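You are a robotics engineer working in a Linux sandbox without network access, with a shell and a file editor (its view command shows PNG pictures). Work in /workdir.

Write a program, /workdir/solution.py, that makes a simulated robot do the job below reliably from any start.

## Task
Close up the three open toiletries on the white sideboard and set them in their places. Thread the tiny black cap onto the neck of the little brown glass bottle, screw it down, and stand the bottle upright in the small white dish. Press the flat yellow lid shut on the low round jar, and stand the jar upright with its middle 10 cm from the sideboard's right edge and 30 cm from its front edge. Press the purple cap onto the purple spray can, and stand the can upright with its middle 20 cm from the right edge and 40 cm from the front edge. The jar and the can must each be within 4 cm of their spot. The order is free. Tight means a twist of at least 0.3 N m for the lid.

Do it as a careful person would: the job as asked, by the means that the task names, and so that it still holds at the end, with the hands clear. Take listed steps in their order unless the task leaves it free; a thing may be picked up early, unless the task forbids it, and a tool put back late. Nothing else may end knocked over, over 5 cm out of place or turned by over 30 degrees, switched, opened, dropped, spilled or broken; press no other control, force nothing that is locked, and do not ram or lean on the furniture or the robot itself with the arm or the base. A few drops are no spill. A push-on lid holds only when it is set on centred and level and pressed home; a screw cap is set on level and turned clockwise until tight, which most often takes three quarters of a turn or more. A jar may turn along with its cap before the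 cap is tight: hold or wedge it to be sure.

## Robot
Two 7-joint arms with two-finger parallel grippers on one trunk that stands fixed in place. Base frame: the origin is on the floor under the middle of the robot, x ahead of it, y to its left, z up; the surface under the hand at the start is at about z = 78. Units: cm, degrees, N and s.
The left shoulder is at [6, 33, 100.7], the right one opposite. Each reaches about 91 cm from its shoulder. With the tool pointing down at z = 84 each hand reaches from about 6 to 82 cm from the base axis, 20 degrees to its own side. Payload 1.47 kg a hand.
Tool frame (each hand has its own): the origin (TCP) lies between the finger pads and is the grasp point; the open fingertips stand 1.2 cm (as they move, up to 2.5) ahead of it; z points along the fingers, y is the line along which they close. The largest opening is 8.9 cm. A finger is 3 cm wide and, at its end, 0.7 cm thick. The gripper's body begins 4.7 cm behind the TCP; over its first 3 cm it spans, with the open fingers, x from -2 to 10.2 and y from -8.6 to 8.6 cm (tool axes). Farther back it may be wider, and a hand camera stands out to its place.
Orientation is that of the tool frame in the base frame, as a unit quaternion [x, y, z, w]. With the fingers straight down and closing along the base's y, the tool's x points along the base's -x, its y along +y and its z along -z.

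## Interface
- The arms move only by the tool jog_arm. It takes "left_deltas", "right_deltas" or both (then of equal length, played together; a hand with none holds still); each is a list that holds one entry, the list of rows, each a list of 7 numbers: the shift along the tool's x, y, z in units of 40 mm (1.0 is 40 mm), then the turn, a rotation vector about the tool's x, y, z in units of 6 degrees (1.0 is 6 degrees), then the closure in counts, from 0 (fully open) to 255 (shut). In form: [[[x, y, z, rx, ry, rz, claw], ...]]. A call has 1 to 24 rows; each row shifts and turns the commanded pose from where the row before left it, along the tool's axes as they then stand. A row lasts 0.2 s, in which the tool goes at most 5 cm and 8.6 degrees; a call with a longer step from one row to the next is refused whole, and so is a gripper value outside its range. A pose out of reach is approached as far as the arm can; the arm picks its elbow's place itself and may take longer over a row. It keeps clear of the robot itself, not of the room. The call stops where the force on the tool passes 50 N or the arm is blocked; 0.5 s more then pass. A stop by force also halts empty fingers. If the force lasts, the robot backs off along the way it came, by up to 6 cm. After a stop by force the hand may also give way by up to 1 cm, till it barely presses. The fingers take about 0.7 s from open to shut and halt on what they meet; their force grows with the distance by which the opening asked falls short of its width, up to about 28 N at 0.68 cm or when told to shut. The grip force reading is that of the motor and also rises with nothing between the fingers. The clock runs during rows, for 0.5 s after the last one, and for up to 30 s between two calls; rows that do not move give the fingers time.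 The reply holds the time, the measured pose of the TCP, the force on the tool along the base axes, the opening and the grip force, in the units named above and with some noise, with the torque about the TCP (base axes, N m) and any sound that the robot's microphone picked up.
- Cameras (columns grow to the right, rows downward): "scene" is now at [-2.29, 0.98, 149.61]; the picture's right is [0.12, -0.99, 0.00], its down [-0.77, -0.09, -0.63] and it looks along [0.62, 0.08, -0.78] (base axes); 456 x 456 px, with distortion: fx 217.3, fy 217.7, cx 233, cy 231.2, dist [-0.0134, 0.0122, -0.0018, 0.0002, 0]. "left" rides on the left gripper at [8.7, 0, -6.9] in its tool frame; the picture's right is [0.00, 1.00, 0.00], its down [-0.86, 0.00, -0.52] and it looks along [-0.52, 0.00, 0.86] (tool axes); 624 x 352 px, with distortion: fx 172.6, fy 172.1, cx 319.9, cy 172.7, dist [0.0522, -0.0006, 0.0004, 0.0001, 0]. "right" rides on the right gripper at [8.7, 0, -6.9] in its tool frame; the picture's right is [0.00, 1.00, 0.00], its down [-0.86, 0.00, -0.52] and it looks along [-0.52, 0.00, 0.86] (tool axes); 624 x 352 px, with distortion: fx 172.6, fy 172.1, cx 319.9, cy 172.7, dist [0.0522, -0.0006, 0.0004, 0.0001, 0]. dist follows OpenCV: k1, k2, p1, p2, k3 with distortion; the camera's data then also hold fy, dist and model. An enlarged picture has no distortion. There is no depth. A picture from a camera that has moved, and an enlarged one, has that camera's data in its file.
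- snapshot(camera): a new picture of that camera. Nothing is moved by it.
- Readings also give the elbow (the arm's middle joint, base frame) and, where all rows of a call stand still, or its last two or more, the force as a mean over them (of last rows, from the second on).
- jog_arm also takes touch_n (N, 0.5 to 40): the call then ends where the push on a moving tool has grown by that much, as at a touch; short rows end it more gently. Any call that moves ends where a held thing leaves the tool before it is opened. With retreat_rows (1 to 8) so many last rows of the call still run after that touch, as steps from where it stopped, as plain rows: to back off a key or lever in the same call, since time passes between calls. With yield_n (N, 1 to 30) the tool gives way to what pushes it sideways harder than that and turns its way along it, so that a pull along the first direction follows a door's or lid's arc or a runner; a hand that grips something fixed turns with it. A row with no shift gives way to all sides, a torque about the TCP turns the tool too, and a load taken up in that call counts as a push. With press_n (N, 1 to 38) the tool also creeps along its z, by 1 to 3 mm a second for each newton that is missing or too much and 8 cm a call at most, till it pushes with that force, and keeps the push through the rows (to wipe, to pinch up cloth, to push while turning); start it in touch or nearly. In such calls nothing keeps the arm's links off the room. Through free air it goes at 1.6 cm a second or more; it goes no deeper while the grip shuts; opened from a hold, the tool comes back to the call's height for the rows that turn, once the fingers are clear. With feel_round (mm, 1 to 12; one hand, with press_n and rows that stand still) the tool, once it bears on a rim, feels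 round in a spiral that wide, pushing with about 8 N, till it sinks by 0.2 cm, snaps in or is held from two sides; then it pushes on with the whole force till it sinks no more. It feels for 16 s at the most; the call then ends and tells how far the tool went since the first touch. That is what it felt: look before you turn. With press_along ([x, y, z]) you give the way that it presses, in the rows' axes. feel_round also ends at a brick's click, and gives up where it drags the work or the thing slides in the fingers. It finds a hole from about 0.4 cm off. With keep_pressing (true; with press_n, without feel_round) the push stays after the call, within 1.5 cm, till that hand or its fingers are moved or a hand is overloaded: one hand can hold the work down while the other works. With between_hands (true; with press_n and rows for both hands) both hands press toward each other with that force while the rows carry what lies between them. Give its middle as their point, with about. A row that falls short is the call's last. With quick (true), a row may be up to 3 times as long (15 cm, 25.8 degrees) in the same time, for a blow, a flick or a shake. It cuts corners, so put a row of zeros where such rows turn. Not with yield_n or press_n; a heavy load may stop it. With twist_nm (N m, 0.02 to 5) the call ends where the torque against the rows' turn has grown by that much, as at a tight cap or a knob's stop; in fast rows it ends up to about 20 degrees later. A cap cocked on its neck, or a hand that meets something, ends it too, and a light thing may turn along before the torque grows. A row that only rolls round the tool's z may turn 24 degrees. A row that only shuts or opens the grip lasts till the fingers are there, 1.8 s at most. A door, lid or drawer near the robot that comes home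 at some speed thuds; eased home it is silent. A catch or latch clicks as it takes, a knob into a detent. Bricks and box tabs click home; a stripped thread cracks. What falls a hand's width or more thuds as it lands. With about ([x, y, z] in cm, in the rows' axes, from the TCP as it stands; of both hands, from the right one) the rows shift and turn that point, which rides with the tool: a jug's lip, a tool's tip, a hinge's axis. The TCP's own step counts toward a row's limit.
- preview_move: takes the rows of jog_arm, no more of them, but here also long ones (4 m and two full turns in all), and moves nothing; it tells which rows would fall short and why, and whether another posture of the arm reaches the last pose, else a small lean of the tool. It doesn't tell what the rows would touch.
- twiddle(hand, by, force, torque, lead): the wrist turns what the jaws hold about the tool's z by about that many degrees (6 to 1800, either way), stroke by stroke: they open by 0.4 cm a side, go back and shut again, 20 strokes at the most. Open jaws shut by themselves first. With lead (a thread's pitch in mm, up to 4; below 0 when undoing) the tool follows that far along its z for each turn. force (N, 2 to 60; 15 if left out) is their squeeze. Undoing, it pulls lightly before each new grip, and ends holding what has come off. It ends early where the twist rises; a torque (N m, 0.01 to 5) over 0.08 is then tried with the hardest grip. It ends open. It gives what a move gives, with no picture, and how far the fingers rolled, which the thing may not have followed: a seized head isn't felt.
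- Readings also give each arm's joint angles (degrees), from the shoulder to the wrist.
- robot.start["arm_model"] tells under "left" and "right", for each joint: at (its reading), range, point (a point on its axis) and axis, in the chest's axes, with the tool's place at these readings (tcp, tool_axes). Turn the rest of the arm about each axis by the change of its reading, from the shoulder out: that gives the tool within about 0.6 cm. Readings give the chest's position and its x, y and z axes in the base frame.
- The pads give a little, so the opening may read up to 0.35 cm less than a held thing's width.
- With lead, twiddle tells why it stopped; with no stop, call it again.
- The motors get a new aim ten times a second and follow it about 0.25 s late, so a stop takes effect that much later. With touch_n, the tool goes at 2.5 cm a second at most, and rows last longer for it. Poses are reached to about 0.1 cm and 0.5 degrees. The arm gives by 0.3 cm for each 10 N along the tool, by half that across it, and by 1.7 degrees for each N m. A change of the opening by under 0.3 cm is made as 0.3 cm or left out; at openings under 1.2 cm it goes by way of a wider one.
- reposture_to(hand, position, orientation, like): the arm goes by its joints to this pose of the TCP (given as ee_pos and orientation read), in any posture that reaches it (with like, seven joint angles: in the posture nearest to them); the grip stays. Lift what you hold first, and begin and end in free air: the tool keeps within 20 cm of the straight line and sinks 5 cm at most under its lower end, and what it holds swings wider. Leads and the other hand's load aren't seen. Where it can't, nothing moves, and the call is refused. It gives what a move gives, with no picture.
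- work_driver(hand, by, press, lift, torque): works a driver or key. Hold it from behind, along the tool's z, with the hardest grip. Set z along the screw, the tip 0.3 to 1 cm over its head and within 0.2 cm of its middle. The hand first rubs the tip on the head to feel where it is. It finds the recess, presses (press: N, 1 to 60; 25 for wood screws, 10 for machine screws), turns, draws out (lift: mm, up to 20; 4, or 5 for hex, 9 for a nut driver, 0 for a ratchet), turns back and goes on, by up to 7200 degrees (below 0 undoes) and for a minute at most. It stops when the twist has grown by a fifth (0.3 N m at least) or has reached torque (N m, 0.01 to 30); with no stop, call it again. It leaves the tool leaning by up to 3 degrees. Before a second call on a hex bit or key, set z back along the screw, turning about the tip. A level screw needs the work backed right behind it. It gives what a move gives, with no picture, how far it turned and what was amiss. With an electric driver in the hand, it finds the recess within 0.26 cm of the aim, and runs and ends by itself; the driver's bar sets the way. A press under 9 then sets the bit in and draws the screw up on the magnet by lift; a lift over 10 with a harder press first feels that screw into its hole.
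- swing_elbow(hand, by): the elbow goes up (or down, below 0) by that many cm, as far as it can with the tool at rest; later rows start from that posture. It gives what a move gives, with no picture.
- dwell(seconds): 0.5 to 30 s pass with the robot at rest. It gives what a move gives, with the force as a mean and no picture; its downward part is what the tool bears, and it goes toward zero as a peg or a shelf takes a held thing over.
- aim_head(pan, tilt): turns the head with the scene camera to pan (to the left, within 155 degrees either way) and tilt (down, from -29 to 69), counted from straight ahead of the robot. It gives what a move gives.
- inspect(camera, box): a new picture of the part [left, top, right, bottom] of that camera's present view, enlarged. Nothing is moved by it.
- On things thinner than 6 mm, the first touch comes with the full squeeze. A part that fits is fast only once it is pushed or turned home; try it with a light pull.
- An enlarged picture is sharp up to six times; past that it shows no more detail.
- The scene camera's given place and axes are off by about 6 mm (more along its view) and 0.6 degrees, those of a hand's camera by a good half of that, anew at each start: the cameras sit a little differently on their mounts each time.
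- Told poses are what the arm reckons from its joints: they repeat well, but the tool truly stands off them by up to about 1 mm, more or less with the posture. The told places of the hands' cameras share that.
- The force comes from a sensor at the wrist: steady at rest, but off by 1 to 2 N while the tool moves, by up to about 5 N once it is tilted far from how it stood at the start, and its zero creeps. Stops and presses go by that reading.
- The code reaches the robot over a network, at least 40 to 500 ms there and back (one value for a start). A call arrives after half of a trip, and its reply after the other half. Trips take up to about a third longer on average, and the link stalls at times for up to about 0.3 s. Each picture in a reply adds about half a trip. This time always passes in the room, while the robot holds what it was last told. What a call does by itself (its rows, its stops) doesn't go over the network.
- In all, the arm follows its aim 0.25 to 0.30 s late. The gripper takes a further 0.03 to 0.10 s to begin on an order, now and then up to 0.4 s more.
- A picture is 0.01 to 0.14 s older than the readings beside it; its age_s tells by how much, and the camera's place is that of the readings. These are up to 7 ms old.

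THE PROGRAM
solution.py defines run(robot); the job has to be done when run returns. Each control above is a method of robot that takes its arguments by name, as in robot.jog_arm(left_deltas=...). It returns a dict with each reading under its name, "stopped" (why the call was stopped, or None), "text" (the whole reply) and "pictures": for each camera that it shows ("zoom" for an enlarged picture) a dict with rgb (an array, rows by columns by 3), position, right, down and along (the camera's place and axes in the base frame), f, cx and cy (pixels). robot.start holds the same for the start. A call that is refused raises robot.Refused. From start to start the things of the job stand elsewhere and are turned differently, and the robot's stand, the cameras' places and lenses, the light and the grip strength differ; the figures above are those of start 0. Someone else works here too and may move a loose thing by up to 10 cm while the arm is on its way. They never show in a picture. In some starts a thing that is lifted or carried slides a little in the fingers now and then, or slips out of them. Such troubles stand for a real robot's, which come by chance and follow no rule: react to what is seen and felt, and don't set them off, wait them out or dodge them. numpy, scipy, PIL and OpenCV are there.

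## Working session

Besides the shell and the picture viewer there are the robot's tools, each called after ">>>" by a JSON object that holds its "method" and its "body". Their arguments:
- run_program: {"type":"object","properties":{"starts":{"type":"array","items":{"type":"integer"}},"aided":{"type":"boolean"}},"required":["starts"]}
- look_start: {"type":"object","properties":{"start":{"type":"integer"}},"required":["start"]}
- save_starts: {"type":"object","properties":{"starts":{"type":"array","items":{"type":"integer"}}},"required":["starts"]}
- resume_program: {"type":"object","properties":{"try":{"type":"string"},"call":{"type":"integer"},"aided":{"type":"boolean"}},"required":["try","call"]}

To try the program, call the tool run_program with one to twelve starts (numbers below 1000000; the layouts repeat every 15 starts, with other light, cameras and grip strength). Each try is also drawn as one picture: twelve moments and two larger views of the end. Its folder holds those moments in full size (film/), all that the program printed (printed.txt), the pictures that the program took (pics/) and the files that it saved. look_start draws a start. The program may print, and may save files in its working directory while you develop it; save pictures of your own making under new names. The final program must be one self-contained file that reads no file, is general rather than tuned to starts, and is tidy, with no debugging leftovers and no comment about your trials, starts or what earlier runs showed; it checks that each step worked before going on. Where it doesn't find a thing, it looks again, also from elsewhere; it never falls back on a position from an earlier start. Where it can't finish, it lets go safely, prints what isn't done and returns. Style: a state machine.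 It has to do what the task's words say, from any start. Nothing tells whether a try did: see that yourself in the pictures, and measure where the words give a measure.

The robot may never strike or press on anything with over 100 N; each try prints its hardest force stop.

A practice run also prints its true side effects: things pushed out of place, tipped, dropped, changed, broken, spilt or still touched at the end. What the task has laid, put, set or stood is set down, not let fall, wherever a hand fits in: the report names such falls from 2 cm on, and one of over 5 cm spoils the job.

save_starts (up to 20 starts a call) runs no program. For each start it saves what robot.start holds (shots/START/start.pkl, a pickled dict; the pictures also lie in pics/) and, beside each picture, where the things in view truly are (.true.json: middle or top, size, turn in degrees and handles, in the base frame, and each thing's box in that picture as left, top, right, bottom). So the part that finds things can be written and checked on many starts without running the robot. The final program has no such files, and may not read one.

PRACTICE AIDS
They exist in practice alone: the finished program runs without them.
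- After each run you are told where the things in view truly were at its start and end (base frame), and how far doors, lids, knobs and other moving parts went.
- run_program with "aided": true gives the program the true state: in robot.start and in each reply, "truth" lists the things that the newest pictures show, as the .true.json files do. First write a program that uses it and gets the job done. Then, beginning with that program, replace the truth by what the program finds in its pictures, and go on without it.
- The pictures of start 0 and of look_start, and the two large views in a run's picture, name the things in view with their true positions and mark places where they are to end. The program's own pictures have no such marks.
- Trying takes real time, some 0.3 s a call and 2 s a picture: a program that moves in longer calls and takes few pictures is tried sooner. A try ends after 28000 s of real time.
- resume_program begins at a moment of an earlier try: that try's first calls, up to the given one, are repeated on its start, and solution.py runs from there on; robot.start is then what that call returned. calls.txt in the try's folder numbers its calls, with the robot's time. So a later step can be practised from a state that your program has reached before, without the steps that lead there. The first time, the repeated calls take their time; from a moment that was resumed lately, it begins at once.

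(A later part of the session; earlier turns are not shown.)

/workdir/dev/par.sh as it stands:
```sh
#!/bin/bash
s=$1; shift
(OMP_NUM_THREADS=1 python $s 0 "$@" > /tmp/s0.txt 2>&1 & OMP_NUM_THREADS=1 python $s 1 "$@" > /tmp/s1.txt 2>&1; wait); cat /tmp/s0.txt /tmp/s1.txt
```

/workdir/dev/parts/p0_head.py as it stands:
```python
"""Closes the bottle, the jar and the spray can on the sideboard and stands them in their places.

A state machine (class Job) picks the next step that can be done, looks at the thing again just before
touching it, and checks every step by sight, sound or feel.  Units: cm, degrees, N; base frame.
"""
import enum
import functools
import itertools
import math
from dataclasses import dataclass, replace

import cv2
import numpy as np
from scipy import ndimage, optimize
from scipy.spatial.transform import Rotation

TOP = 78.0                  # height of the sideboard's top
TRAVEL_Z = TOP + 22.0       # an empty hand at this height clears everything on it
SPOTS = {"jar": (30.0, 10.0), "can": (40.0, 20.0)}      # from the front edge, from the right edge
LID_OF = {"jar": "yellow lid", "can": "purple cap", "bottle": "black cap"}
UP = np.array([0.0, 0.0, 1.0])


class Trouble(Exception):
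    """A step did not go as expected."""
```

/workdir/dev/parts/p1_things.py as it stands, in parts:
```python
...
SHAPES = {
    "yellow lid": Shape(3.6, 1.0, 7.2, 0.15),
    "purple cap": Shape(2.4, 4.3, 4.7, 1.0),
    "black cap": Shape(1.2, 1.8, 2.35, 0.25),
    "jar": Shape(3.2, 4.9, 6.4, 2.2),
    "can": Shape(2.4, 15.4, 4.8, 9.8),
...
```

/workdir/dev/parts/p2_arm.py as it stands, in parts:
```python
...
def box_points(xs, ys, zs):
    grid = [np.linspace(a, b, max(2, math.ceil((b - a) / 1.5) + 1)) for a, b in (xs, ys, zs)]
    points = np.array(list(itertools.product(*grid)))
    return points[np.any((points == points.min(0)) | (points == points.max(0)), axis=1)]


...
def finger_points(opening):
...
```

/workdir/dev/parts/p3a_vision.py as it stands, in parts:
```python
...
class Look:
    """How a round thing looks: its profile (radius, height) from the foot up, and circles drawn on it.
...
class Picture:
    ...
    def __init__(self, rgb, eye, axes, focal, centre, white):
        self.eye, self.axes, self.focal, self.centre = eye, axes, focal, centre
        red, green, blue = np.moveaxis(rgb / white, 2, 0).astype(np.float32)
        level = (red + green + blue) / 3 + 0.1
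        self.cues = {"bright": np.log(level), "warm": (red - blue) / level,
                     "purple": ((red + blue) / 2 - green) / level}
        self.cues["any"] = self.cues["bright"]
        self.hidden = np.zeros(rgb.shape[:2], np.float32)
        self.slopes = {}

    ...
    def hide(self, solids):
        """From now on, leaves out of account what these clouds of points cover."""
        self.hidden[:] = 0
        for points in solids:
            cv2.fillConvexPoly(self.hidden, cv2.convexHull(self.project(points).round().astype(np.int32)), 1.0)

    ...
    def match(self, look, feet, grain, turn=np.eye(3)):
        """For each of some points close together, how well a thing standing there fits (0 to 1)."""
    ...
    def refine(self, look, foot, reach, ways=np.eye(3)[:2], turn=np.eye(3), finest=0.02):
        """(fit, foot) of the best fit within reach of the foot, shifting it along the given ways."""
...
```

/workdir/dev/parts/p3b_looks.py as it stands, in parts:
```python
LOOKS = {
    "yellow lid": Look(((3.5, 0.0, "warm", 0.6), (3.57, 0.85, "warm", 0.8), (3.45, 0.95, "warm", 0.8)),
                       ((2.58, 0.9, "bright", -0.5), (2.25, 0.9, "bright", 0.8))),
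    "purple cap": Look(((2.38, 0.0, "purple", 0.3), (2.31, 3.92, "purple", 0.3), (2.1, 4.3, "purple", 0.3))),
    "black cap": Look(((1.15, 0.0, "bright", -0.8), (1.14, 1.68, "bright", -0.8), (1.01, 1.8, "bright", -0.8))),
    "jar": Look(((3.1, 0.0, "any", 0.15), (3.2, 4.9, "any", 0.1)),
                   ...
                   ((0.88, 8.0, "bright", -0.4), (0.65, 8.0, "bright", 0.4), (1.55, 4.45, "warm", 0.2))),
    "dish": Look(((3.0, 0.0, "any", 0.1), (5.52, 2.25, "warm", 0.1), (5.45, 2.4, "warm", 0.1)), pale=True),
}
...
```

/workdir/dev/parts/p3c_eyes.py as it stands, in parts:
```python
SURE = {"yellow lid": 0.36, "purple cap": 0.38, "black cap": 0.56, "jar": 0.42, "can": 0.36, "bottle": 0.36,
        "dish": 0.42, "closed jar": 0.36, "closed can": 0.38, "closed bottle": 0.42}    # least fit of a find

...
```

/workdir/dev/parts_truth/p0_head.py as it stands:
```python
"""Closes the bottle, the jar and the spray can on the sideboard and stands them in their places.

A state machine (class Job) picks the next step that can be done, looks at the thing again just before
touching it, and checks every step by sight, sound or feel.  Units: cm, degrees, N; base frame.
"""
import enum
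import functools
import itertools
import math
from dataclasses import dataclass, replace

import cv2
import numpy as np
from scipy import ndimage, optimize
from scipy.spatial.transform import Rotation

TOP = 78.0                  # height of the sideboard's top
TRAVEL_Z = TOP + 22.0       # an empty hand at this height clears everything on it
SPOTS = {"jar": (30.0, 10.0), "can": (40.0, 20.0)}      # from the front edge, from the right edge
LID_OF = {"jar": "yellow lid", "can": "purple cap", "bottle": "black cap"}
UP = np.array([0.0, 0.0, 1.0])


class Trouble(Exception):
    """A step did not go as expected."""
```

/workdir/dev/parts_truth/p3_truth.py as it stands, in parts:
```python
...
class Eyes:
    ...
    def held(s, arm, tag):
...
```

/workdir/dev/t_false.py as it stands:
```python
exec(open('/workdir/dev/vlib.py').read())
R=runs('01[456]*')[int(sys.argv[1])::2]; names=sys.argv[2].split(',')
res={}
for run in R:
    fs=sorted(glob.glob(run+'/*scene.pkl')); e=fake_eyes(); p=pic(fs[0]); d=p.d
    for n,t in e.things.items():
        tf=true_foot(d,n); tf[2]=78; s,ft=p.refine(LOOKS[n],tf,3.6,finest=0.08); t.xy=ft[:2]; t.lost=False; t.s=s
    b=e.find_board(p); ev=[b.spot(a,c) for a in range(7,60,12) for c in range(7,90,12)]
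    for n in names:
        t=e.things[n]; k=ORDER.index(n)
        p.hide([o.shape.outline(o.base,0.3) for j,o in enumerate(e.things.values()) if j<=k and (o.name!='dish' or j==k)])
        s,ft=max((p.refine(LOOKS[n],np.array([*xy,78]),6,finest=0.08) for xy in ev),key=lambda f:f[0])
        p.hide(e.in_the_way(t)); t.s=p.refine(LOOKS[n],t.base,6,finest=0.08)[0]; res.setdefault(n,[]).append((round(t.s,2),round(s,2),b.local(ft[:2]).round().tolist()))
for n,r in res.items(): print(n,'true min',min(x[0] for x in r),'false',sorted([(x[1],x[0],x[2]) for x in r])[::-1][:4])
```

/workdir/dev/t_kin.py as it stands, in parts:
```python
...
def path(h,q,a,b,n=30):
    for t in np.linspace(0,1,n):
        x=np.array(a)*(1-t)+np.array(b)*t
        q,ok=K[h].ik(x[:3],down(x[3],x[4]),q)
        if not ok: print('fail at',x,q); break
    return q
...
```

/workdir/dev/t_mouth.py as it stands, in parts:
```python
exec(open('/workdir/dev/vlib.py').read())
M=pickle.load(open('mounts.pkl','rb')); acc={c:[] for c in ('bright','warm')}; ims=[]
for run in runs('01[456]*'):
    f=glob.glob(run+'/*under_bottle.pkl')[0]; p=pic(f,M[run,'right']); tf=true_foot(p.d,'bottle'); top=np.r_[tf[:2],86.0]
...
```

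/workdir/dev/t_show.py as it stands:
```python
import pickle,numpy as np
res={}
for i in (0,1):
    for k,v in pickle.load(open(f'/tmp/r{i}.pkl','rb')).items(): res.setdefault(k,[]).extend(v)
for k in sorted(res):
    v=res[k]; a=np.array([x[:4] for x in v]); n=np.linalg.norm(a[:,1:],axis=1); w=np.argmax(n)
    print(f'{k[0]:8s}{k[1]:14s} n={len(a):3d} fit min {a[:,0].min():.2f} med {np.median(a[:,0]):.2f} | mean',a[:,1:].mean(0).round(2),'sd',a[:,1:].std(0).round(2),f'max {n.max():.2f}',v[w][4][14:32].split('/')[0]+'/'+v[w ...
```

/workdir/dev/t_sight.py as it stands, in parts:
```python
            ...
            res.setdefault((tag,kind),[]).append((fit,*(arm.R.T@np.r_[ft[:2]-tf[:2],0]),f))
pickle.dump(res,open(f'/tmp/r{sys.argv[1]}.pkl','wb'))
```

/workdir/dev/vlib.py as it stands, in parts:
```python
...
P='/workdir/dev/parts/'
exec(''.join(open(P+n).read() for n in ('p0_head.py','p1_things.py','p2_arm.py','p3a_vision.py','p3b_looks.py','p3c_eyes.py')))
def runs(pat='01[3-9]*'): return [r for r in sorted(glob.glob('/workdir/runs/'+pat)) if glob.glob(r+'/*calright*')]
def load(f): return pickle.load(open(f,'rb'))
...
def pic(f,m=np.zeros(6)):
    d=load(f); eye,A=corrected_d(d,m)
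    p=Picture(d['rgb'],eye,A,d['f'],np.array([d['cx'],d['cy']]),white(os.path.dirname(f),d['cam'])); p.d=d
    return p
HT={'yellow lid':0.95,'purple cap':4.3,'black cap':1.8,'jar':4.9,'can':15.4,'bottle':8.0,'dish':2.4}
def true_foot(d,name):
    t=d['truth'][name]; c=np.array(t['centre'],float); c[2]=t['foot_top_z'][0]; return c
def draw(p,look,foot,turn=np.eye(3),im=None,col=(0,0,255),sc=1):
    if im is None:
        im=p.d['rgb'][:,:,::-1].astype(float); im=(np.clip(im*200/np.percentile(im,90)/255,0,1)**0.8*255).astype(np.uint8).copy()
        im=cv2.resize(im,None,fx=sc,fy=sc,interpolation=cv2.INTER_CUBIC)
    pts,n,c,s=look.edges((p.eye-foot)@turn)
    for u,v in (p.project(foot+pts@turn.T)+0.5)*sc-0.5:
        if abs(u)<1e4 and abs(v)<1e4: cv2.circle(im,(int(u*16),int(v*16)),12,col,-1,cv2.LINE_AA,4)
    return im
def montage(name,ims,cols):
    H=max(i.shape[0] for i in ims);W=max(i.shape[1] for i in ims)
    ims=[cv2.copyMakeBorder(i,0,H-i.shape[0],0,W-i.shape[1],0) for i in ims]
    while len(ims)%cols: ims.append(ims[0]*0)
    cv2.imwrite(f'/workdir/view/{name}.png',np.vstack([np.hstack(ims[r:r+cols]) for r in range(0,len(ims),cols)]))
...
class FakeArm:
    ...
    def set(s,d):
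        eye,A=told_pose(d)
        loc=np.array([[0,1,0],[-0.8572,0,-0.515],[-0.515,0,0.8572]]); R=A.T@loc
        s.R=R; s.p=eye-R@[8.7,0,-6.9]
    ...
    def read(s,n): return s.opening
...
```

View /workdir/view/a.png

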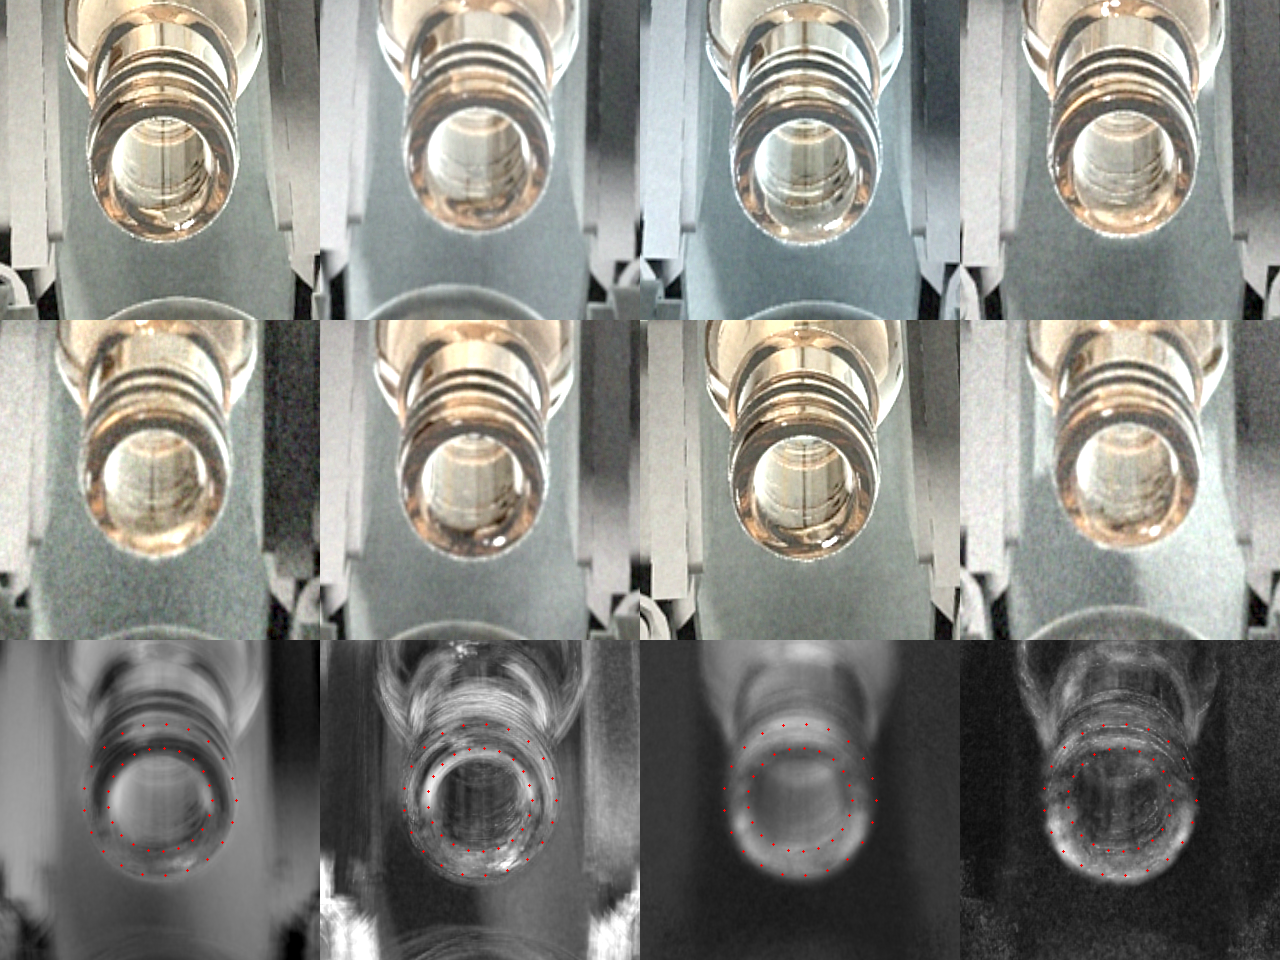

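```bash
cd /workdir/dev; cat > t_neck.py <<'E'
exec(open('/workdir/dev/vlib.py').read())
M=pickle.load(open('mounts.pkl','rb')); P=[]; rng=np.random.default_rng(0)
for run in runs('01[456]*'):
    f=glob.glob(run+'/*under_bottle.pkl')[0]; p=pic(f,M[run,'right']); tf=true_foot(p.d,'bottle'); tf[2]=78
    u=(p.eye-tf)*[1,1,0]; u/=np.linalg.norm(u); P.append((p,tf,np.array([u,np.cross(UP,u)])))
def ev(L,reach):
    r=[]
    for p,tf,A in P:
        s,ft=p.refine(L,tf+np.r_[rng.uniform(-.5,.5,2)*reach,0],reach); r.append([s,*A@(ft-tf)])
    r=np.array(r); return f'fit {r[:,0].min():.2f} {np.median(r[:,0]):.2f} mean {r[:,1:].mean(0).round(2)} sd {r[:,1:].std(0).round(3)} max {np.abs(r[:,1:]).max():.2f}'
print('old',ev(LOOKS['bottle'],0.5))
for zt in (8.0,8.1):
  for ro in (0.9,0.95):
    for rings in (((0.62,zt,'bright',0.4),),((0.62,zt,'bright',0.4),(0.64,zt,'warm',-0.1))):
        L=Look(((ro,6.3,'',0),(ro,6.4,'warm',0.2),(ro,zt-0.1,'warm',0.2),(ro-0.05,zt,'warm',0.2)),rings)
        print(zt,ro,len(rings),ev(L,1.0))
E
python t_neck.py
cat > t_purp.py <<'E'
exec(open('/workdir/dev/vlib.py').read())
M=pickle.load(open('mounts.pkl','rb')); rng=np.random.default_rng(0)
kind=['purple cap','closed can'][int(sys.argv[1])]; name=kind.replace('closed ','')
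D=[]
for run in runs('01[456]*'):
    for f in sorted(glob.glob(run+f"/*held[lcv]*{kind.replace(' ','')}.pkl"))[-2:]:
        d=load(f); a=FakeArm(d['cam']); a.set(d); D.append((f,M[run,d['cam']],a,true_foot(d,name)))
for k in (0,0.15,0.4):
  for mask in (0,1):
    r=[]
    for f,m,a,tf in D:
        p=pic(f,m); p.cues['purple']=p.cues['purple']-k*p.cues['bright']; sh=SHAPES[kind]
        if mask: p.hide([a.p+g@a.R.T for g in finger_points(sh.width+0.6)])
        L=LOOKS[kind]; c=a.R[:,1]; g=tf+UP*rng.uniform(0,2.5 if kind!=name else 0.4)+np.cross(c,UP)*rng.uniform(-.3,.3)
        _,seen=p.refine(L,g-UP,2.4,np.array([UP,0.25*np.cross(c,UP)]),finest=0.15)
        ray=seen+sh.height*UP-p.eye; ray/=np.linalg.norm(ray)
        s,seen=p.refine(L,seen,0.24,np.array([np.cross(c,ray),c,4*ray]),finest=0.01)
        r.append([s,*a.R.T@(seen-tf)])
    r=np.array(r); print(kind,k,mask,f'fit {r[:,0].min():.2f} {np.median(r[:,0]):.2f} mean {r[:,1:].mean(0).round(2)} sd {r[:,1:].std(0).round(3)} max {np.abs(r[:,1:]).max(0).round(2)}')
E
./par.sh t_purp.py
```

```text
old fit 0.32 0.36 mean [-0.05 -0.  ] sd [0.061 0.067] max 0.19
8.0 0.9 1 fit 0.35 0.42 mean [-0.04  0.  ] sd [0.068 0.067] max 0.17
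8.0 0.9 2 fit 0.32 0.36 mean [-0.03  0.  ] sd [0.071 0.061] max 0.16
8.0 0.95 1 fit 0.45 0.47 mean [-0.02  0.01] sd [0.069 0.06 ] max 0.16
8.0 0.95 2 fit 0.36 0.41 mean [-0.01  0.  ] sd [0.072 0.061] max 0.15
8.1 0.9 1 fit 0.36 0.44 mean [0.02 0.01] sd [0.067 0.064] max 0.16
8.1 0.9 2 fit 0.32 0.38 mean [0.03 0.01] sd [0.068 0.061] max 0.15
8.1 0.95 1 fit 0.45 0.48 mean [0.05 0.01] sd [0.067 0.061] max 0.17
8.1 0.95 2 fit 0.37 0.41 mean [0.05 0.01] sd [0.074 0.059] max 0.21
purple cap 0 0 fit 0.28 0.35 mean [-0.18  0.02  0.03] sd [0.085 0.093 0.056] max [0.36 0.21 0.15]
purple cap 0 1 fit 0.32 0.39 mean [-0.16  0.02  0.02] sd [0.087 0.093 0.059] max [0.35 0.2  0.16]
purple cap 0.15 0 fit 0.36 0.39 mean [-0.18  0.01  0.05] sd [0.083 0.089 0.055] max [0.37 0.2  0.18]
purple cap 0.15 1 fit 0.41 0.44 mean [-0.17  0.01  0.04] sd [0.079 0.092 0.054] max [0.35 0.19 0.15]
purple cap 0.4 0 fit 0.40 0.45 mean [-0.19  0.01  0.06] sd [0.084 0.087 0.058] max [0.37 0.18 0.2 ]
purple cap 0.4 1 fit 0.47 0.51 mean [-0.18  0.01  0.06] sd [0.083 0.09  0.054] max [0.34 0.19 0.17]
closed can 0 0 fit 0.22 0.31 mean [-0.17  0.02 -0.1 ] sd [0.3   0.084 0.845] max [1.02 0.33 3.41]
closed can 0 1 fit 0.20 0.31 mean [-0.23  0.02  0.07] sd [0.278 0.071 0.86 ] max [0.92 0.18 4.54]
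closed can 0.15 0 fit 0.28 0.35 mean [-0.05  0.01 -0.24] sd [0.201 0.067 0.674] max [0.72 0.14 3.18]
closed can 0.15 1 fit 0.24 0.37 mean [-0.1   0.01 -0.05] sd [0.189 0.063 0.233] max [0.86 0.18 1.03]
closed can 0.4 0 fit 0.31 0.40 mean [-0.04  0.02 -0.34] sd [0.213 0.075 0.893] max [0.81 0.18 3.5 ]
closed can 0.4 1 fit 0.33 0.42 mean [-0.07  0.02 -0.06] sd [0.168 0.061 0.174] max [0.56 0.17 0.46]
```

```bash
cd /workdir/dev; cat > t_purp2.py <<'E'
exec(open('/workdir/dev/vlib.py').read())
M=pickle.load(open('mounts.pkl','rb')); rng=np.random.default_rng(0)
k=[0.2,0.35][int(sys.argv[1])]
D=[]
for run in runs('01[456]*'):
    for f in sorted(glob.glob(run+f"/*held[lcv]*purplecap.pkl"))[-1:]+glob.glob(run+f"/*low_purplecap.pkl")[:1]:
        d=load(f); a=FakeArm(d['cam']); a.set(d); p=pic(f,M[run,d['cam']]); p.cues['purple']=p.cues['purple']-k*p.cues['bright']
        if 'held' in f: p.hide([a.p+g@a.R.T for g in finger_points(5.3)])
        D.append((p,a,true_foot(d,'purple cap'),'held' in f))
for r0,r1,r2,h1 in ((2.38,2.31,2.1,3.92),(2.33,2.28,2.1,3.92),(2.3,2.25,2.05,3.95),(2.3,2.3,2.05,3.95),(2.25,2.25,2.05,3.95),(2.33,2.22,2.0,3.95)):
    L=Look(((r0,0,'purple',.4),(r1,h1,'purple',.4),(r2,4.3,'purple',.4))); r={0:[],1:[]}
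    for p,a,tf,h in D:
        c=a.R[:,1]; ray=tf+4.3*UP-p.eye; ray/=np.linalg.norm(ray)
        s,seen=p.refine(L,tf,0.24,np.array([np.cross(c,ray),c,4*ray]),finest=0.01)
        r[h].append([s,*a.R.T@(seen-tf)])
    print(k,r0,r1,r2,*[f'| fit {np.median(x[:,0]):.2f} mean {x[:,1:].mean(0).round(2)} sd {x[:,1:].std(0).round(2)}' for x in map(np.array,r.values())])
E
./par.sh t_purp2.py
```

```text
0.2 2.38 2.31 2.1 | fit 0.51 mean [-0.03 -0.   -0.01] sd [0.07 0.1  0.04] | fit 0.40 mean [-0.17  0.01  0.04] sd [0.08 0.09 0.06]
0.2 2.33 2.28 2.1 | fit 0.51 mean [ 0.07 -0.   -0.14] sd [0.07 0.1  0.05] | fit 0.42 mean [-0.08  0.01 -0.01] sd [0.08 0.09 0.05]
0.2 2.3 2.25 2.05 | fit 0.52 mean [ 0.17 -0.   -0.3 ] sd [0.07 0.09 0.05] | fit 0.43 mean [ 0.    0.01 -0.09] sd [0.08 0.09 0.06]
0.2 2.3 2.3 2.05 | fit 0.50 mean [ 0.11 -0.   -0.2 ] sd [0.07 0.09 0.04] | fit 0.43 mean [-0.    0.01 -0.08] sd [0.09 0.09 0.06]
0.2 2.25 2.25 2.05 | fit 0.51 mean [ 0.25 -0.01 -0.39] sd [0.07 0.1  0.05] | fit 0.43 mean [ 0.1   0.01 -0.14] sd [0.08 0.09 0.06]
0.2 2.33 2.22 2.0 | fit 0.49 mean [ 0.16 -0.   -0.36] sd [0.07 0.09 0.05] | fit 0.41 mean [-0.01  0.01 -0.12] sd [0.08 0.09 0.05]
0.35 2.38 2.31 2.1 | fit 0.55 mean [-0.03 -0.   -0.02] sd [0.07 0.1  0.04] | fit 0.45 mean [-0.18  0.01  0.05] sd [0.08 0.09 0.05]
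0.35 2.33 2.28 2.1 | fit 0.55 mean [ 0.07 -0.   -0.14] sd [0.07 0.1  0.05] | fit 0.46 mean [-0.08  0.01  0.  ] sd [0.09 0.09 0.06]
0.35 2.3 2.25 2.05 | fit 0.56 mean [ 0.17 -0.   -0.31] sd [0.07 0.1  0.05] | fit 0.48 mean [ 0.01  0.01 -0.09] sd [0.08 0.09 0.05]
0.35 2.3 2.3 2.05 | fit 0.54 mean [ 0.11 -0.   -0.2 ] sd [0.07 0.09 0.04] | fit 0.48 mean [-0.01  0.   -0.07] sd [0.09 0.09 0.06]
0.35 2.25 2.25 2.05 | fit 0.55 mean [ 0.25 -0.01 -0.39] sd [0.07 0.1  0.05] | fit 0.48 mean [ 0.1   0.01 -0.14] sd [0.08 0.09 0.05]
0.35 2.33 2.22 2.0 | fit 0.53 mean [ 0.16 -0.   -0.36] sd [0.07 0.09 0.05] | fit 0.45 mean [-0.01  0.01 -0.12] sd [0.08 0.09 0.06]
```

```bash
cd /workdir/dev/parts; python - <<'E'
v=open('p3a_vision.py').read()
v=v.replace('''        self.cues["any"] = self.cues["bright"]
''','''        self.cues["any"] = self.cues["bright"]
        self.cues["plum"] = self.cues["purple"] - 0.25 * self.cues["bright"]
''')
open('p3a_vision.py','w').write(v)
l=open('p3b_looks.py').read()
l=l.replace('''Look(((2.38, 0.0, "purple", 0.3), (2.31, 3.92, "purple", 0.3), (2.1, 4.3, "purple", 0.3)))''','''Look(((2.38, 0.0, "plum", 0.45), (2.31, 3.92, "plum", 0.45), (2.1, 4.3, "plum", 0.45)))''')
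l=l.replace('''    "dish": Look''','''    "neck": Look(((0.95, 6.3, "", 0), (0.95, 6.4, "warm", 0.2), (0.95, 7.92, "warm", 0.2), (0.9, 8.02, "warm", 0.2)),
                 ((0.62, 8.02, "bright", 0.4),)),
    "dish": Look''')
open('p3b_looks.py','w').write(l)
E
cd ..; cat > t_diff.py <<'E'
exec(open('/workdir/dev/vlib.py').read())
M=pickle.load(open('mounts.pkl','rb')); res={}
KIND={k.replace(' ',''):k for k in SHAPES}
for run in runs('01[456]*')[int(sys.argv[1])::2]:
    ref={}
    for f in sorted(glob.glob(run+'/*_held*.pkl')):
        parts=os.path.basename(f)[:-4].split('_'); tag,kind=parts[1][4:],KIND[parts[2]]; name=kind.replace('closed ','')
        if tag=='lifted' and name not in LID_OF: continue
        d=load(f); a=FakeArm(d['cam']); a.set(d); tf=true_foot(d,name); sh=SHAPES[kind]; L=LOOKS[kind]; c=a.R[:,1]
        for mask in (0,1):
            p=pic(f,M[run,d['cam']])
            if mask: p.hide([a.p+g@a.R.T for g in finger_points(sh.width+0.6)])
            g=tf+0.2*UP
            _,seen=p.refine(L,g-UP,2.4,np.array([UP,0.25*np.cross(c,UP)]),finest=0.15)
            ray=seen+sh.height*UP-p.eye; ray/=np.linalg.norm(ray)
            s,seen=p.refine(L,seen,0.24,np.array([np.cross(c,ray),c,4*ray]),finest=0.01)
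            err=a.R.T@(seen-tf)
            if tag==('lifted' if name in LID_OF else 'taken'): ref[kind,mask]=err
            else: res.setdefault((f'diff{mask}',kind),[]).append((s,*(err-ref[kind,mask]),f))
pickle.dump(res,open(f'/tmp/r{sys.argv[1]}.pkl','wb'))
E
./par.sh t_diff.py; python t_show.py; ./par.sh t_false.py "purple cap"
```

```text
Traceback (most recent call last):
  File "/workdir/dev/t_diff.py", line 19, in <module>
    else: res.setdefault((f'diff{mask}',kind),[]).append((s,*(err-ref[kind,mask]),f))
                                                                  ~~~^^^^^^^^^^^
KeyError: ('closed jar', 0)
Traceback (most recent call last):
  File "/workdir/dev/t_diff.py", line 19, in <module>
    else: res.setdefault((f'diff{mask}',kind),[]).append((s,*(err-ref[kind,mask]),f))
                                                                  ~~~^^^^^^^^^^^
KeyError: ('closed can', 0)
closed  closed can     n= 26 fit min 0.36 med 0.41 | mean [ 0.04 -0.01  0.  ] sd [0.09 0.08 0.  ] max 0.21 
closed  closed jar     n= 26 fit min 0.49 med 0.60 | mean [-0.04  0.01  0.  ] sd [0.07 0.06 0.  ] max 0.27 
held    black cap      n= 98 fit min 0.46 med 0.56 | mean [-0.   -0.   -0.18] sd [0.08 0.05 0.07] max 0.40 015_start12/042
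held    bottle         n= 50 fit min 0.30 med 0.41 | mean [-0.15  0.03 -0.13] sd [0.23 0.07 0.23] max 1.27 015_start23/042
held    can            n=  5 fit min 0.32 med 0.33 | mean [-0.2   0.04  0.23] sd [0.14 0.02 0.16] max 0.52 015_start0/030
held    closed bottle  n= 44 fit min 0.35 med 0.42 | mean [-0.14  0.01 -0.08] sd [0.13 0.1  0.12] max 0.59 015_start0/063
held    closed can     n= 46 fit min 0.23 med 0.31 | mean [-0.13  0.02 -0.18] sd [0.26 0.07 0.89] max 3.24 016_start326/024
held    closed jar     n= 46 fit min 0.50 med 0.57 | mean [ 0.01  0.   -0.16] sd [0.06 0.06 0.07] max 0.41 015_start12/031
held    purple cap     n= 98 fit min 0.25 med 0.36 | mean [-0.2   0.02  0.05] sd [0.14 0.1  0.09] max 1.07 014_start5/016
held    yellow lid     n= 98 fit min 0.56 med 0.60 | mean [-0.01 -0.   -0.07] sd [0.06 0.05 0.06] max 0.31 015_start12/024
high    black cap      n= 26 fit min 0.55 med 0.60 | mean [ 0.06 -0.01 -0.  ] sd [0.05 0.05 0.  ] max 0.22 
high    bottle         n= 28 fit min 0.47 med 0.58 | mean [ 0.03 -0.   -0.01] sd [0.1  0.08 0.05] max 0.35 015_start16/040
high    can            n=  3 fit min 0.35 med 0.37 | mean [ 0.06  0.01 -0.  ] sd [0.12 0.01 0.  ] max 0.15 
high    closed bottle  n= 26 fit min 0.41 med 0.55 | mean [-0.07 -0.02 -0.06] sd [0.08 0.11 0.09] max 0.34 016_start326/055
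high    closed can     n= 26 fit min 0.37 med 0.42 | mean [ 0.04 -0.    0.01] sd [0.06 0.07 0.03] max 0.20 
high    closed jar     n= 26 fit min 0.57 med 0.62 | mean [ 0.03 -0.01 -0.  ] sd [0.07 0.07 0.  ] max 0.19 
high    purple cap     n= 26 fit min 0.45 med 0.49 | mean [ 0.03 -0.02 -0.  ] sd [0.07 0.1  0.  ] max 0.21 
high    yellow lid     n= 26 fit min 0.59 med 0.64 | mean [ 0.05 -0.01 -0.  ] sd [0.07 0.05 0.  ] max 0.21 
hold    bottle         n= 26 fit min 0.50 med 0.54 | mean [-0.03 -0.03 -0.15] sd [0.02 0.11 0.09] max 0.45 015_start12/044
low     black cap      n= 26 fit min 0.52 med 0.60 | mean [-0.05  0.01  0.  ] sd [0.07 0.04 0.  ] max 0.26 
low     bottle         n= 28 fit min 0.47 med 0.58 | mean [-0.06  0.02 -0.02] sd [0.09 0.07 0.06] max 0.37 015_start16/041
low     can            n=  3 fit min 0.28 med 0.28 | mean [ 0.01  0.01 -0.  ] sd [0.14 0.04 0.  ] max 0.20 
low     closed bottle  n= 26 fit min 0.41 med 0.48 | mean [-0.07 -0.   -0.06] sd [0.08 0.1  0.08] max 0.30 015_start12/050
low     closed can     n= 26 fit min 0.37 med 0.43 | mean [-0.05  0.02 -0.03] sd [0.07 0.06 0.03] max 0.19 
low     closed jar     n= 26 fit min 0.48 med 0.60 | mean [-0.05  0.01 -0.  ] sd [0.08 0.06 0.01] max 0.29 
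low     purple cap     n= 26 fit min 0.43 med 0.51 | mean [-0.04 -0.    0.  ] sd [0.08 0.09 0.  ] max 0.24 
low     yellow lid     n= 26 fit min 0.50 med 0.60 | mean [-0.01  0.01  0.  ] sd [0.07 0.04 0.  ] max 0.23 
releasedclosed bottle  n= 26 fit min 0.36 med 0.42 | mean [-0.03 -0.02 -0.15] sd [0.02 0.11 0.11] max 0.40 015_start18/054
screwed closed bottle  n= 26 fit min 0.25 med 0.30 | mean [-0.13  0.01  0.  ] sd [0.07 0.08 0.  ] max 0.29 
set     bottle         n= 28 fit min 0.52 med 0.58 | mean [-0.06  0.01 -0.02] sd [0.08 0.08 0.05] max 0.34 015_start16/044
set     can            n=  3 fit min 0.28 med 0.29 | mean [ 0.05 -0.   -0.  ] sd [0.14 0.03 0.  ] max 0.18 
set     closed bottle  n= 24 fit min 0.35 med 0.43 | mean [-0.09  0.01 -0.07] sd [0.09 0.09 0.07] max 0.41 015_start16/059
set     closed can     n= 26 fit min 0.35 med 0.38 | mean [-0.08  0.   -0.03] sd [0.09 0.06 0.03] max 0.41 015_start12/020
set     closed jar     n= 26 fit min 0.46 med 0.61 | mean [-0.03  0.01 -0.  ] sd [0.06 0.05 0.  ] max 0.26 
under   bottle         n= 26 fit min 0.25 med 0.35 | mean [-0.2  0.   0. ] sd [0.54 0.07 0.  ] max 2.13 016_start760/051
under   can            n= 26 fit min 0.30 med 0.39 | mean [ 0.01 -0.01  0.  ] sd [0.09 0.08 0.  ] max 0.23 
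under   jar            n= 26 fit min 0.47 med 0.61 | mean [0.05 0.04 0.  ] sd [0.07 0.04 0.  ] max 0.18 
purple cap true min 0.58 false [(0.29, 0.65, [33.0, 41.0]), (0.29, 0.63, [22.0, 47.0]), (0.29, 0.62, [34.0, 47.0]), (0.28, 0.6, [32.0, 40.0])]
purple cap true min 0.58 false [(0.32, 0.66, [22.0, 47.0]), (0.31, 0.68, [33.0, 42.0]), (0.29, 0.64, [22.0, 48.0]), (0.28, 0.63, [22.0, 47.0])]
```

```bash
cd /workdir/dev; sed -i "/if tag=='lifted' and name not in LID_OF: continue/d" t_diff.py; rm /tmp/r?.pkl; ./par.sh t_diff.py; python t_show.py
```

```text
Traceback (most recent call last):
  File "/workdir/dev/t_diff.py", line 18, in <module>
    else: res.setdefault((f'diff{mask}',kind),[]).append((s,*(err-ref[kind,mask]),f))
                                                                  ~~~^^^^^^^^^^^
KeyError: ('closed jar', 0)
Traceback (most recent call last):
  File "/workdir/dev/t_diff.py", line 18, in <module>
    else: res.setdefault((f'diff{mask}',kind),[]).append((s,*(err-ref[kind,mask]),f))
                                                                  ~~~^^^^^^^^^^^
KeyError: ('closed can', 0)Traceback (most recent call last):
  File "/workdir/dev/t_show.py", line 4, in <module>
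    for k,v in pickle.load(open(f'/tmp/r{i}.pkl','rb')).items(): res.setdefault(k,[]).extend(v)
                           ~~~~^^^^^^^^^^^^^^^^^^^^^^^
FileNotFoundError: [Errno 2] No such file or directory: '/tmp/r0.pkl'
```

```bash
cd /workdir/dev; sed -i "s/if tag==('lifted' if name in LID_OF else 'taken'): ref/if (kind,mask) not in ref: ref/" t_diff.py; ./par.sh t_diff.py; python t_show.py
```

```text
diff0   black cap      n= 72 fit min 0.47 med 0.61 | mean [ 0.01  0.01 -0.02] sd [0.11 0.06 0.06] max 0.28 
diff0   bottle         n= 24 fit min 0.33 med 0.41 | mean [-0.05  0.01  0.03] sd [0.19 0.05 0.16] max 0.90 016_start437/043
diff0   can            n=  2 fit min 0.33 med 0.33 | mean [-0.15 -0.01  0.27] sd [0.03 0.04 0.11] max 0.43 015_start0/030
diff0   closed bottle  n= 19 fit min 0.34 med 0.42 | mean [-0.04 -0.    0.02] sd [0.13 0.09 0.1 ] max 0.42 015_start0/063
diff0   closed can     n= 20 fit min 0.26 med 0.34 | mean [-0.01  0.    0.07] sd [0.22 0.06 0.51] max 2.40 016_start760/025
diff0   closed jar     n= 20 fit min 0.49 med 0.56 | mean [-0.02 -0.01 -0.03] sd [0.05 0.05 0.05] max 0.17 
diff0   purple cap     n= 72 fit min 0.32 med 0.35 | mean [-0.05  0.01  0.04] sd [0.07 0.08 0.04] max 0.26 
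diff0   yellow lid     n= 72 fit min 0.57 med 0.60 | mean [-0.01  0.01 -0.  ] sd [0.05 0.05 0.05] max 0.16 
diff1   black cap      n= 72 fit min 0.46 med 0.61 | mean [ 0.01  0.01 -0.02] sd [0.11 0.06 0.06] max 0.28 
diff1   bottle         n= 24 fit min 0.34 med 0.42 | mean [-0.04  0.01  0.01] sd [0.15 0.06 0.17] max 0.85 016_start437/043
diff1   can            n=  2 fit min 0.34 med 0.34 | mean [-0.18  0.    0.35] sd [0.   0.04 0.04] max 0.42 015_start0/030
diff1   closed bottle  n= 19 fit min 0.35 med 0.43 | mean [-0.01 -0.01  0.02] sd [0.11 0.09 0.1 ] max 0.31 015_start13/063
diff1   closed can     n= 20 fit min 0.27 med 0.36 | mean [-0.02  0.01  0.09] sd [0.16 0.09 0.52] max 2.37 016_start760/025
diff1   closed jar     n= 20 fit min 0.49 med 0.58 | mean [-0.02 -0.02 -0.03] sd [0.05 0.05 0.05] max 0.16 
diff1   purple cap     n= 72 fit min 0.36 med 0.41 | mean [-0.05  0.01  0.04] sd [0.06 0.08 0.04] max 0.25 
diff1   yellow lid     n= 72 fit min 0.57 med 0.60 | mean [-0.01  0.01 -0.  ] sd [0.05 0.05 0.05] max 0.15 
```

```bash
cd /workdir/dev; cat > t_h.py <<'E'
exec(open('/workdir/dev/vlib.py').read())
M=pickle.load(open('mounts.pkl','rb')); ims=[]
KIND={k.replace(' ',''):k for k in SHAPES}
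for f in sys.argv[1:]:
    f=glob.glob('/workdir/runs/'+f+'*.pkl')[0]; run=os.path.dirname(f); d=load(f); p=pic(f,M[run,d['cam']]); kind=KIND[f[:-4].split('_')[-1]]
    tf=true_foot(d,kind.replace('closed ','')); L=LOOKS[kind]; a=FakeArm(d['cam']); a.set(d); sh=SHAPES[kind]; c=a.R[:,1]
    p.hide([a.p+g@a.R.T for g in (*finger_points(sh.width+0.3),box_points((-2.9, 2.9), (-5.4, 5.4), (-8.0, -4.6)))])
    zs=np.arange(-3,3.1,0.3); print(kind,(a.R.T@(tf-a.p)).round(1),np.round([max(p.match(L,np.array([tf+z*UP+x*np.cross(c,UP) for x in np.arange(-.6,.61,.075)]),0.3)) for z in zs],2))
    im=draw(p,L,tf,sc=1); im[p.hidden>0,1]=120
    ims.append(cv2.resize(im,None,fx=0.8,fy=0.8,interpolation=cv2.INTER_AREA))
montage('a',ims,3)
E
python t_h.py 016_start760/025 016_start760/024 016_start437/043 016_start104/052 016_start104/033 016_start104/058
```

```text
closed can [-3.  -0.  15.6] [0.16 0.16 0.16 0.19 0.18 0.22 0.26 0.34 0.41 0.41 0.36 0.28 0.28 0.27
 0.26 0.25 0.26 0.27 0.27 0.26 0.25]
closed can [-2.9  0.1 12.7] [0.21 0.24 0.24 0.24 0.23 0.23 0.24 0.25 0.26 0.28 0.28 0.28 0.28 0.24
 0.23 0.23 0.23 0.24 0.22 0.2  0.2 ]
bottle [ 0.2 -0.1  5.3] [0.12 0.14 0.15 0.15 0.16 0.22 0.32 0.37 0.34 0.29 0.33 0.38 0.36 0.29
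 0.27 0.23 0.16 0.14 0.12 0.08 0.06]
black cap [0.2 0.1 2.8] [0.13 0.13 0.13 0.08 0.07 0.09 0.11 0.14 0.24 0.3  0.3  0.29 0.29 0.19
 0.09 0.1  0.1  0.06 0.05 0.05 0.04]
yellow lid [-0.  -0.1  2. ] [0.07 0.07 0.07 0.09 0.14 0.19 0.25 0.33 0.43 0.51 0.56 0.53 0.46 0.34
 0.26 0.15 0.12 0.11 0.07 0.03 0.04]
closed bottle [-1.9 -0.1  5. ] [0.13 0.15 0.16 0.17 0.18 0.19 0.2  0.24 0.29 0.29 0.32 0.36 0.35 0.32
 0.27 0.27 0.27 0.27 0.27 0.27 0.25]
```

View /workdir/view/a.png

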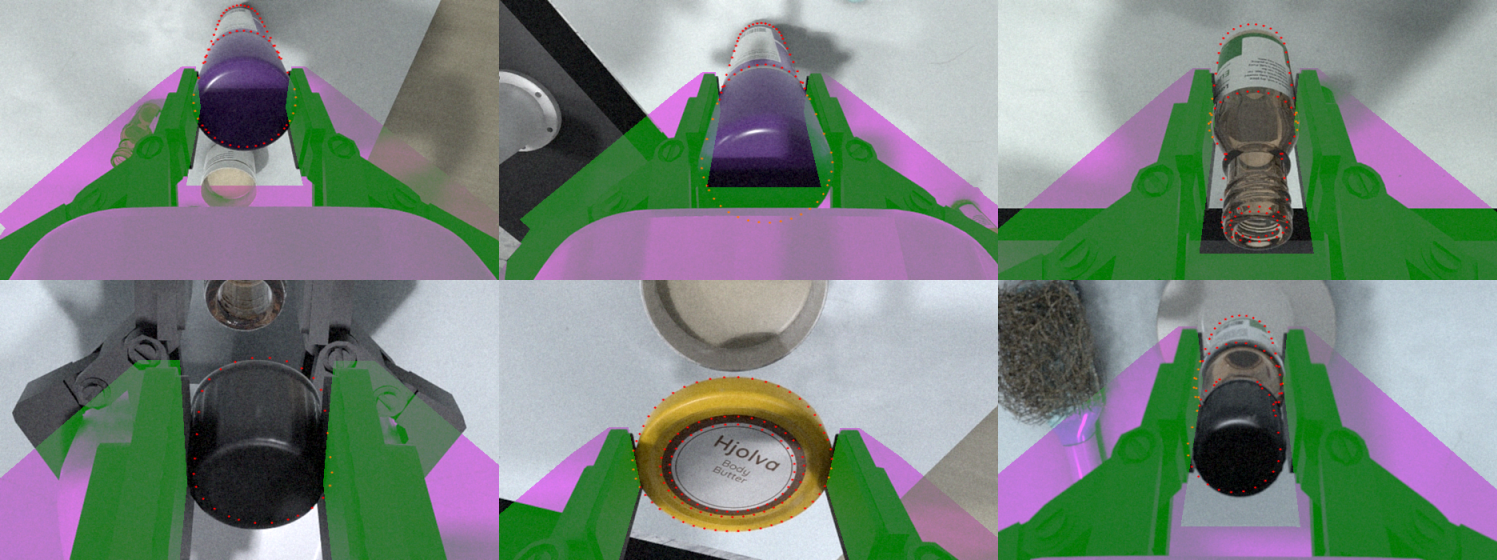

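```bash
cd /workdir/runs; grep -h SLID 01[3-6]*/printed.txt | awk '{$1=$1};1' | sort -k3,4 | head -60; echo; grep -h "stroke" 01[56]*/log.txt | grep True | awk '{print $3,$4,$5,$6,$7,$8,$9,$10}' | head -30; grep -h "lid rests" 016*/log.txt | tr '\n' ' '
```

```text
SLID carried black cap [ 0.02 -0.01 -0.3 ] tilt 0 2.31
SLID carried black cap [ 0.05 -0. -0.17] tilt 0 2.32
SLID carried black cap [-0. -0.04 -0.27] tilt 0 2.32
SLID carried black cap [-0.03 -0. -0.18] tilt 1 2.33
SLID carried black cap [-0.08 0.03 -0.17] tilt 0 2.31
SLID view black cap [ 0.02 0.04 -0.35] tilt 0 2.31
SLID view black cap [ 0.17 0.03 -0.04] tilt 0 2.36
SLID view black cap [-0.01 -0.03 -0.25] tilt 0 2.32
SLID view black cap [-0.21 -0.05 -0.03] tilt 0 2.3
SLID carried bottle [ 0.06 -0.18 -0.11] tilt 0 3.08
SLID carried bottle [-0.02 0.05 0.23] tilt 0 3.08
SLID lifted bottle [-0.08 0.04 0.17] tilt 0 3.13
SLID carried bottle [-0.22 0.05 0.11] tilt 0 3.08
SLID carried bottle [-0.26 -0.02 0.36] tilt 0 3.07
SLID lifted bottle [-0.51 -0.03 1.06] tilt 1 3.07
SLID carried bottle [-0.77 0.03 1.04] tilt 2 3.07
SLID lifted can [ 0.17 0.06 -0.05] tilt 0 4.8
SLID carried can [-0.07 -0.05 3. ] tilt 0 4.72
SLID carried can [-0.2 0. 0.19] tilt 0 4.75
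SLID carried can [-0.5 0.08 1.55] tilt 1 4.8
SLID lifted can [-0.59 0.01 1.61] tilt 1 4.8
SLID carried can [-0.67 0.05 1.63] tilt 1 4.77
SLID lifted can [-1.31 -0.07 2.81] tilt 1 4.72
SLID carried can [-1.38 -0.14 2.81] tilt 1 4.72

263 [-0.04 -0.05 0.28] [0.05, 0.02, -0.14] [-0.3,
261 [0.05 0. 0.3 ] [0.04, -0.03, -0.07]
275 [-0.05 0.06 0.39] [-0.02, -0.02, -0.31] [0.2,
267 [-0.02 0.02 0.25] [-0.05, 0.07, -0.01] [-0.1,
261 [-0.09 -0.05 0.26] [-0.03, -0.03, -0.05] [-0.5,
261 [-0.03 0.02 0.25] [0.04, -0.16, -0.01] [1.3,
260 [-0.08 -0.02 0.34] [0.07, -0.03, -0.1] [0.0,
262 [-0.06 -0.04 0.22] [0.02, 0.08, -0.05] [-0.3,
268 [-0.15 0.08 0.27] [-0.01, -0.08, -0.13] [0.7,
268 [ 0. -0.02 0.36] [-0.03, -0.11, -0.04]
263 [-0.01 0.08 0.24] [0.0, 0.0, -0.12] [1.0,
261 [-0.06 0.01 0.31] [0.04, 0.08, 0.01] [0.5,
262 [-0.22 0.22 -0.27] [-0.03, -0.02, -0.1] [1.5,
262 [0.05 0.03 0.32] [0.05, -0.04, -0.03] [1.3,
262 [-0.02 0.02 0.34] [-0.07, -0.07, -0.12] [-0.4,
275 [-0.06 -0.05 0.29] [0.02, -0.07, -0.11] [0.1,
267 [-0.01 -0. 0.39] [-0.02, -0.01, -0.11] [0.8,
262 [-0.09 -0.02 0.36] [-0.05, 0.12, -0.12] [0.4,
263 [ 0. -0.07 0.27] [-0.04, 0.07, -0.06]
262 [-0.03 0. 0.27] [-0.03, 0.08, -0.04] [-0.7,
@   lid rests at [-0.03  0.06  0.07] @   lid rests at [-0.   -0.09  0.48] @   lid rests at [-0.07 -0.05  1.39] @   lid rests at [0.04 0.   0.09] @   lid rests at [ 0.03 -0.1   0.59] @   lid rests at [0.27 0.07 1.39] @   lid rests at [0.03 0.04 0.04] @   lid rests at [-0.    0.05  0.61] @   lid rests at [0.06 0.24 1.39] @   lid rests at [-0.03 -0.02  0.09] @   lid rests at [-0.06 -0.01  0.14] @   lid rests at [-0.01  0.03  0.26] @   lid rests at [ 0.   -0.09  0.07] @   lid rests at [-0.05 -0.01  0.16] @   lid rests at [0.01 0.03 0.23] @   lid rests at [ 0.02 -0.07  0.04] @   lid rests at [ 0.04 -0.11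  0.6 ] @   lid rests at [-0.15  0.18  1.38] @   lid rests at [-0.08 -0.06  0.08] @   lid rests at [-0.03  0.07  0.17] @   lid rests at [-0.03  0.06  0.21] @   lid rests at [0.08 0.03 0.06] @   lid rests at [-0.04 -0.01  0.16] @   lid rests at [ 0.08 -0.05  1.36] 
```

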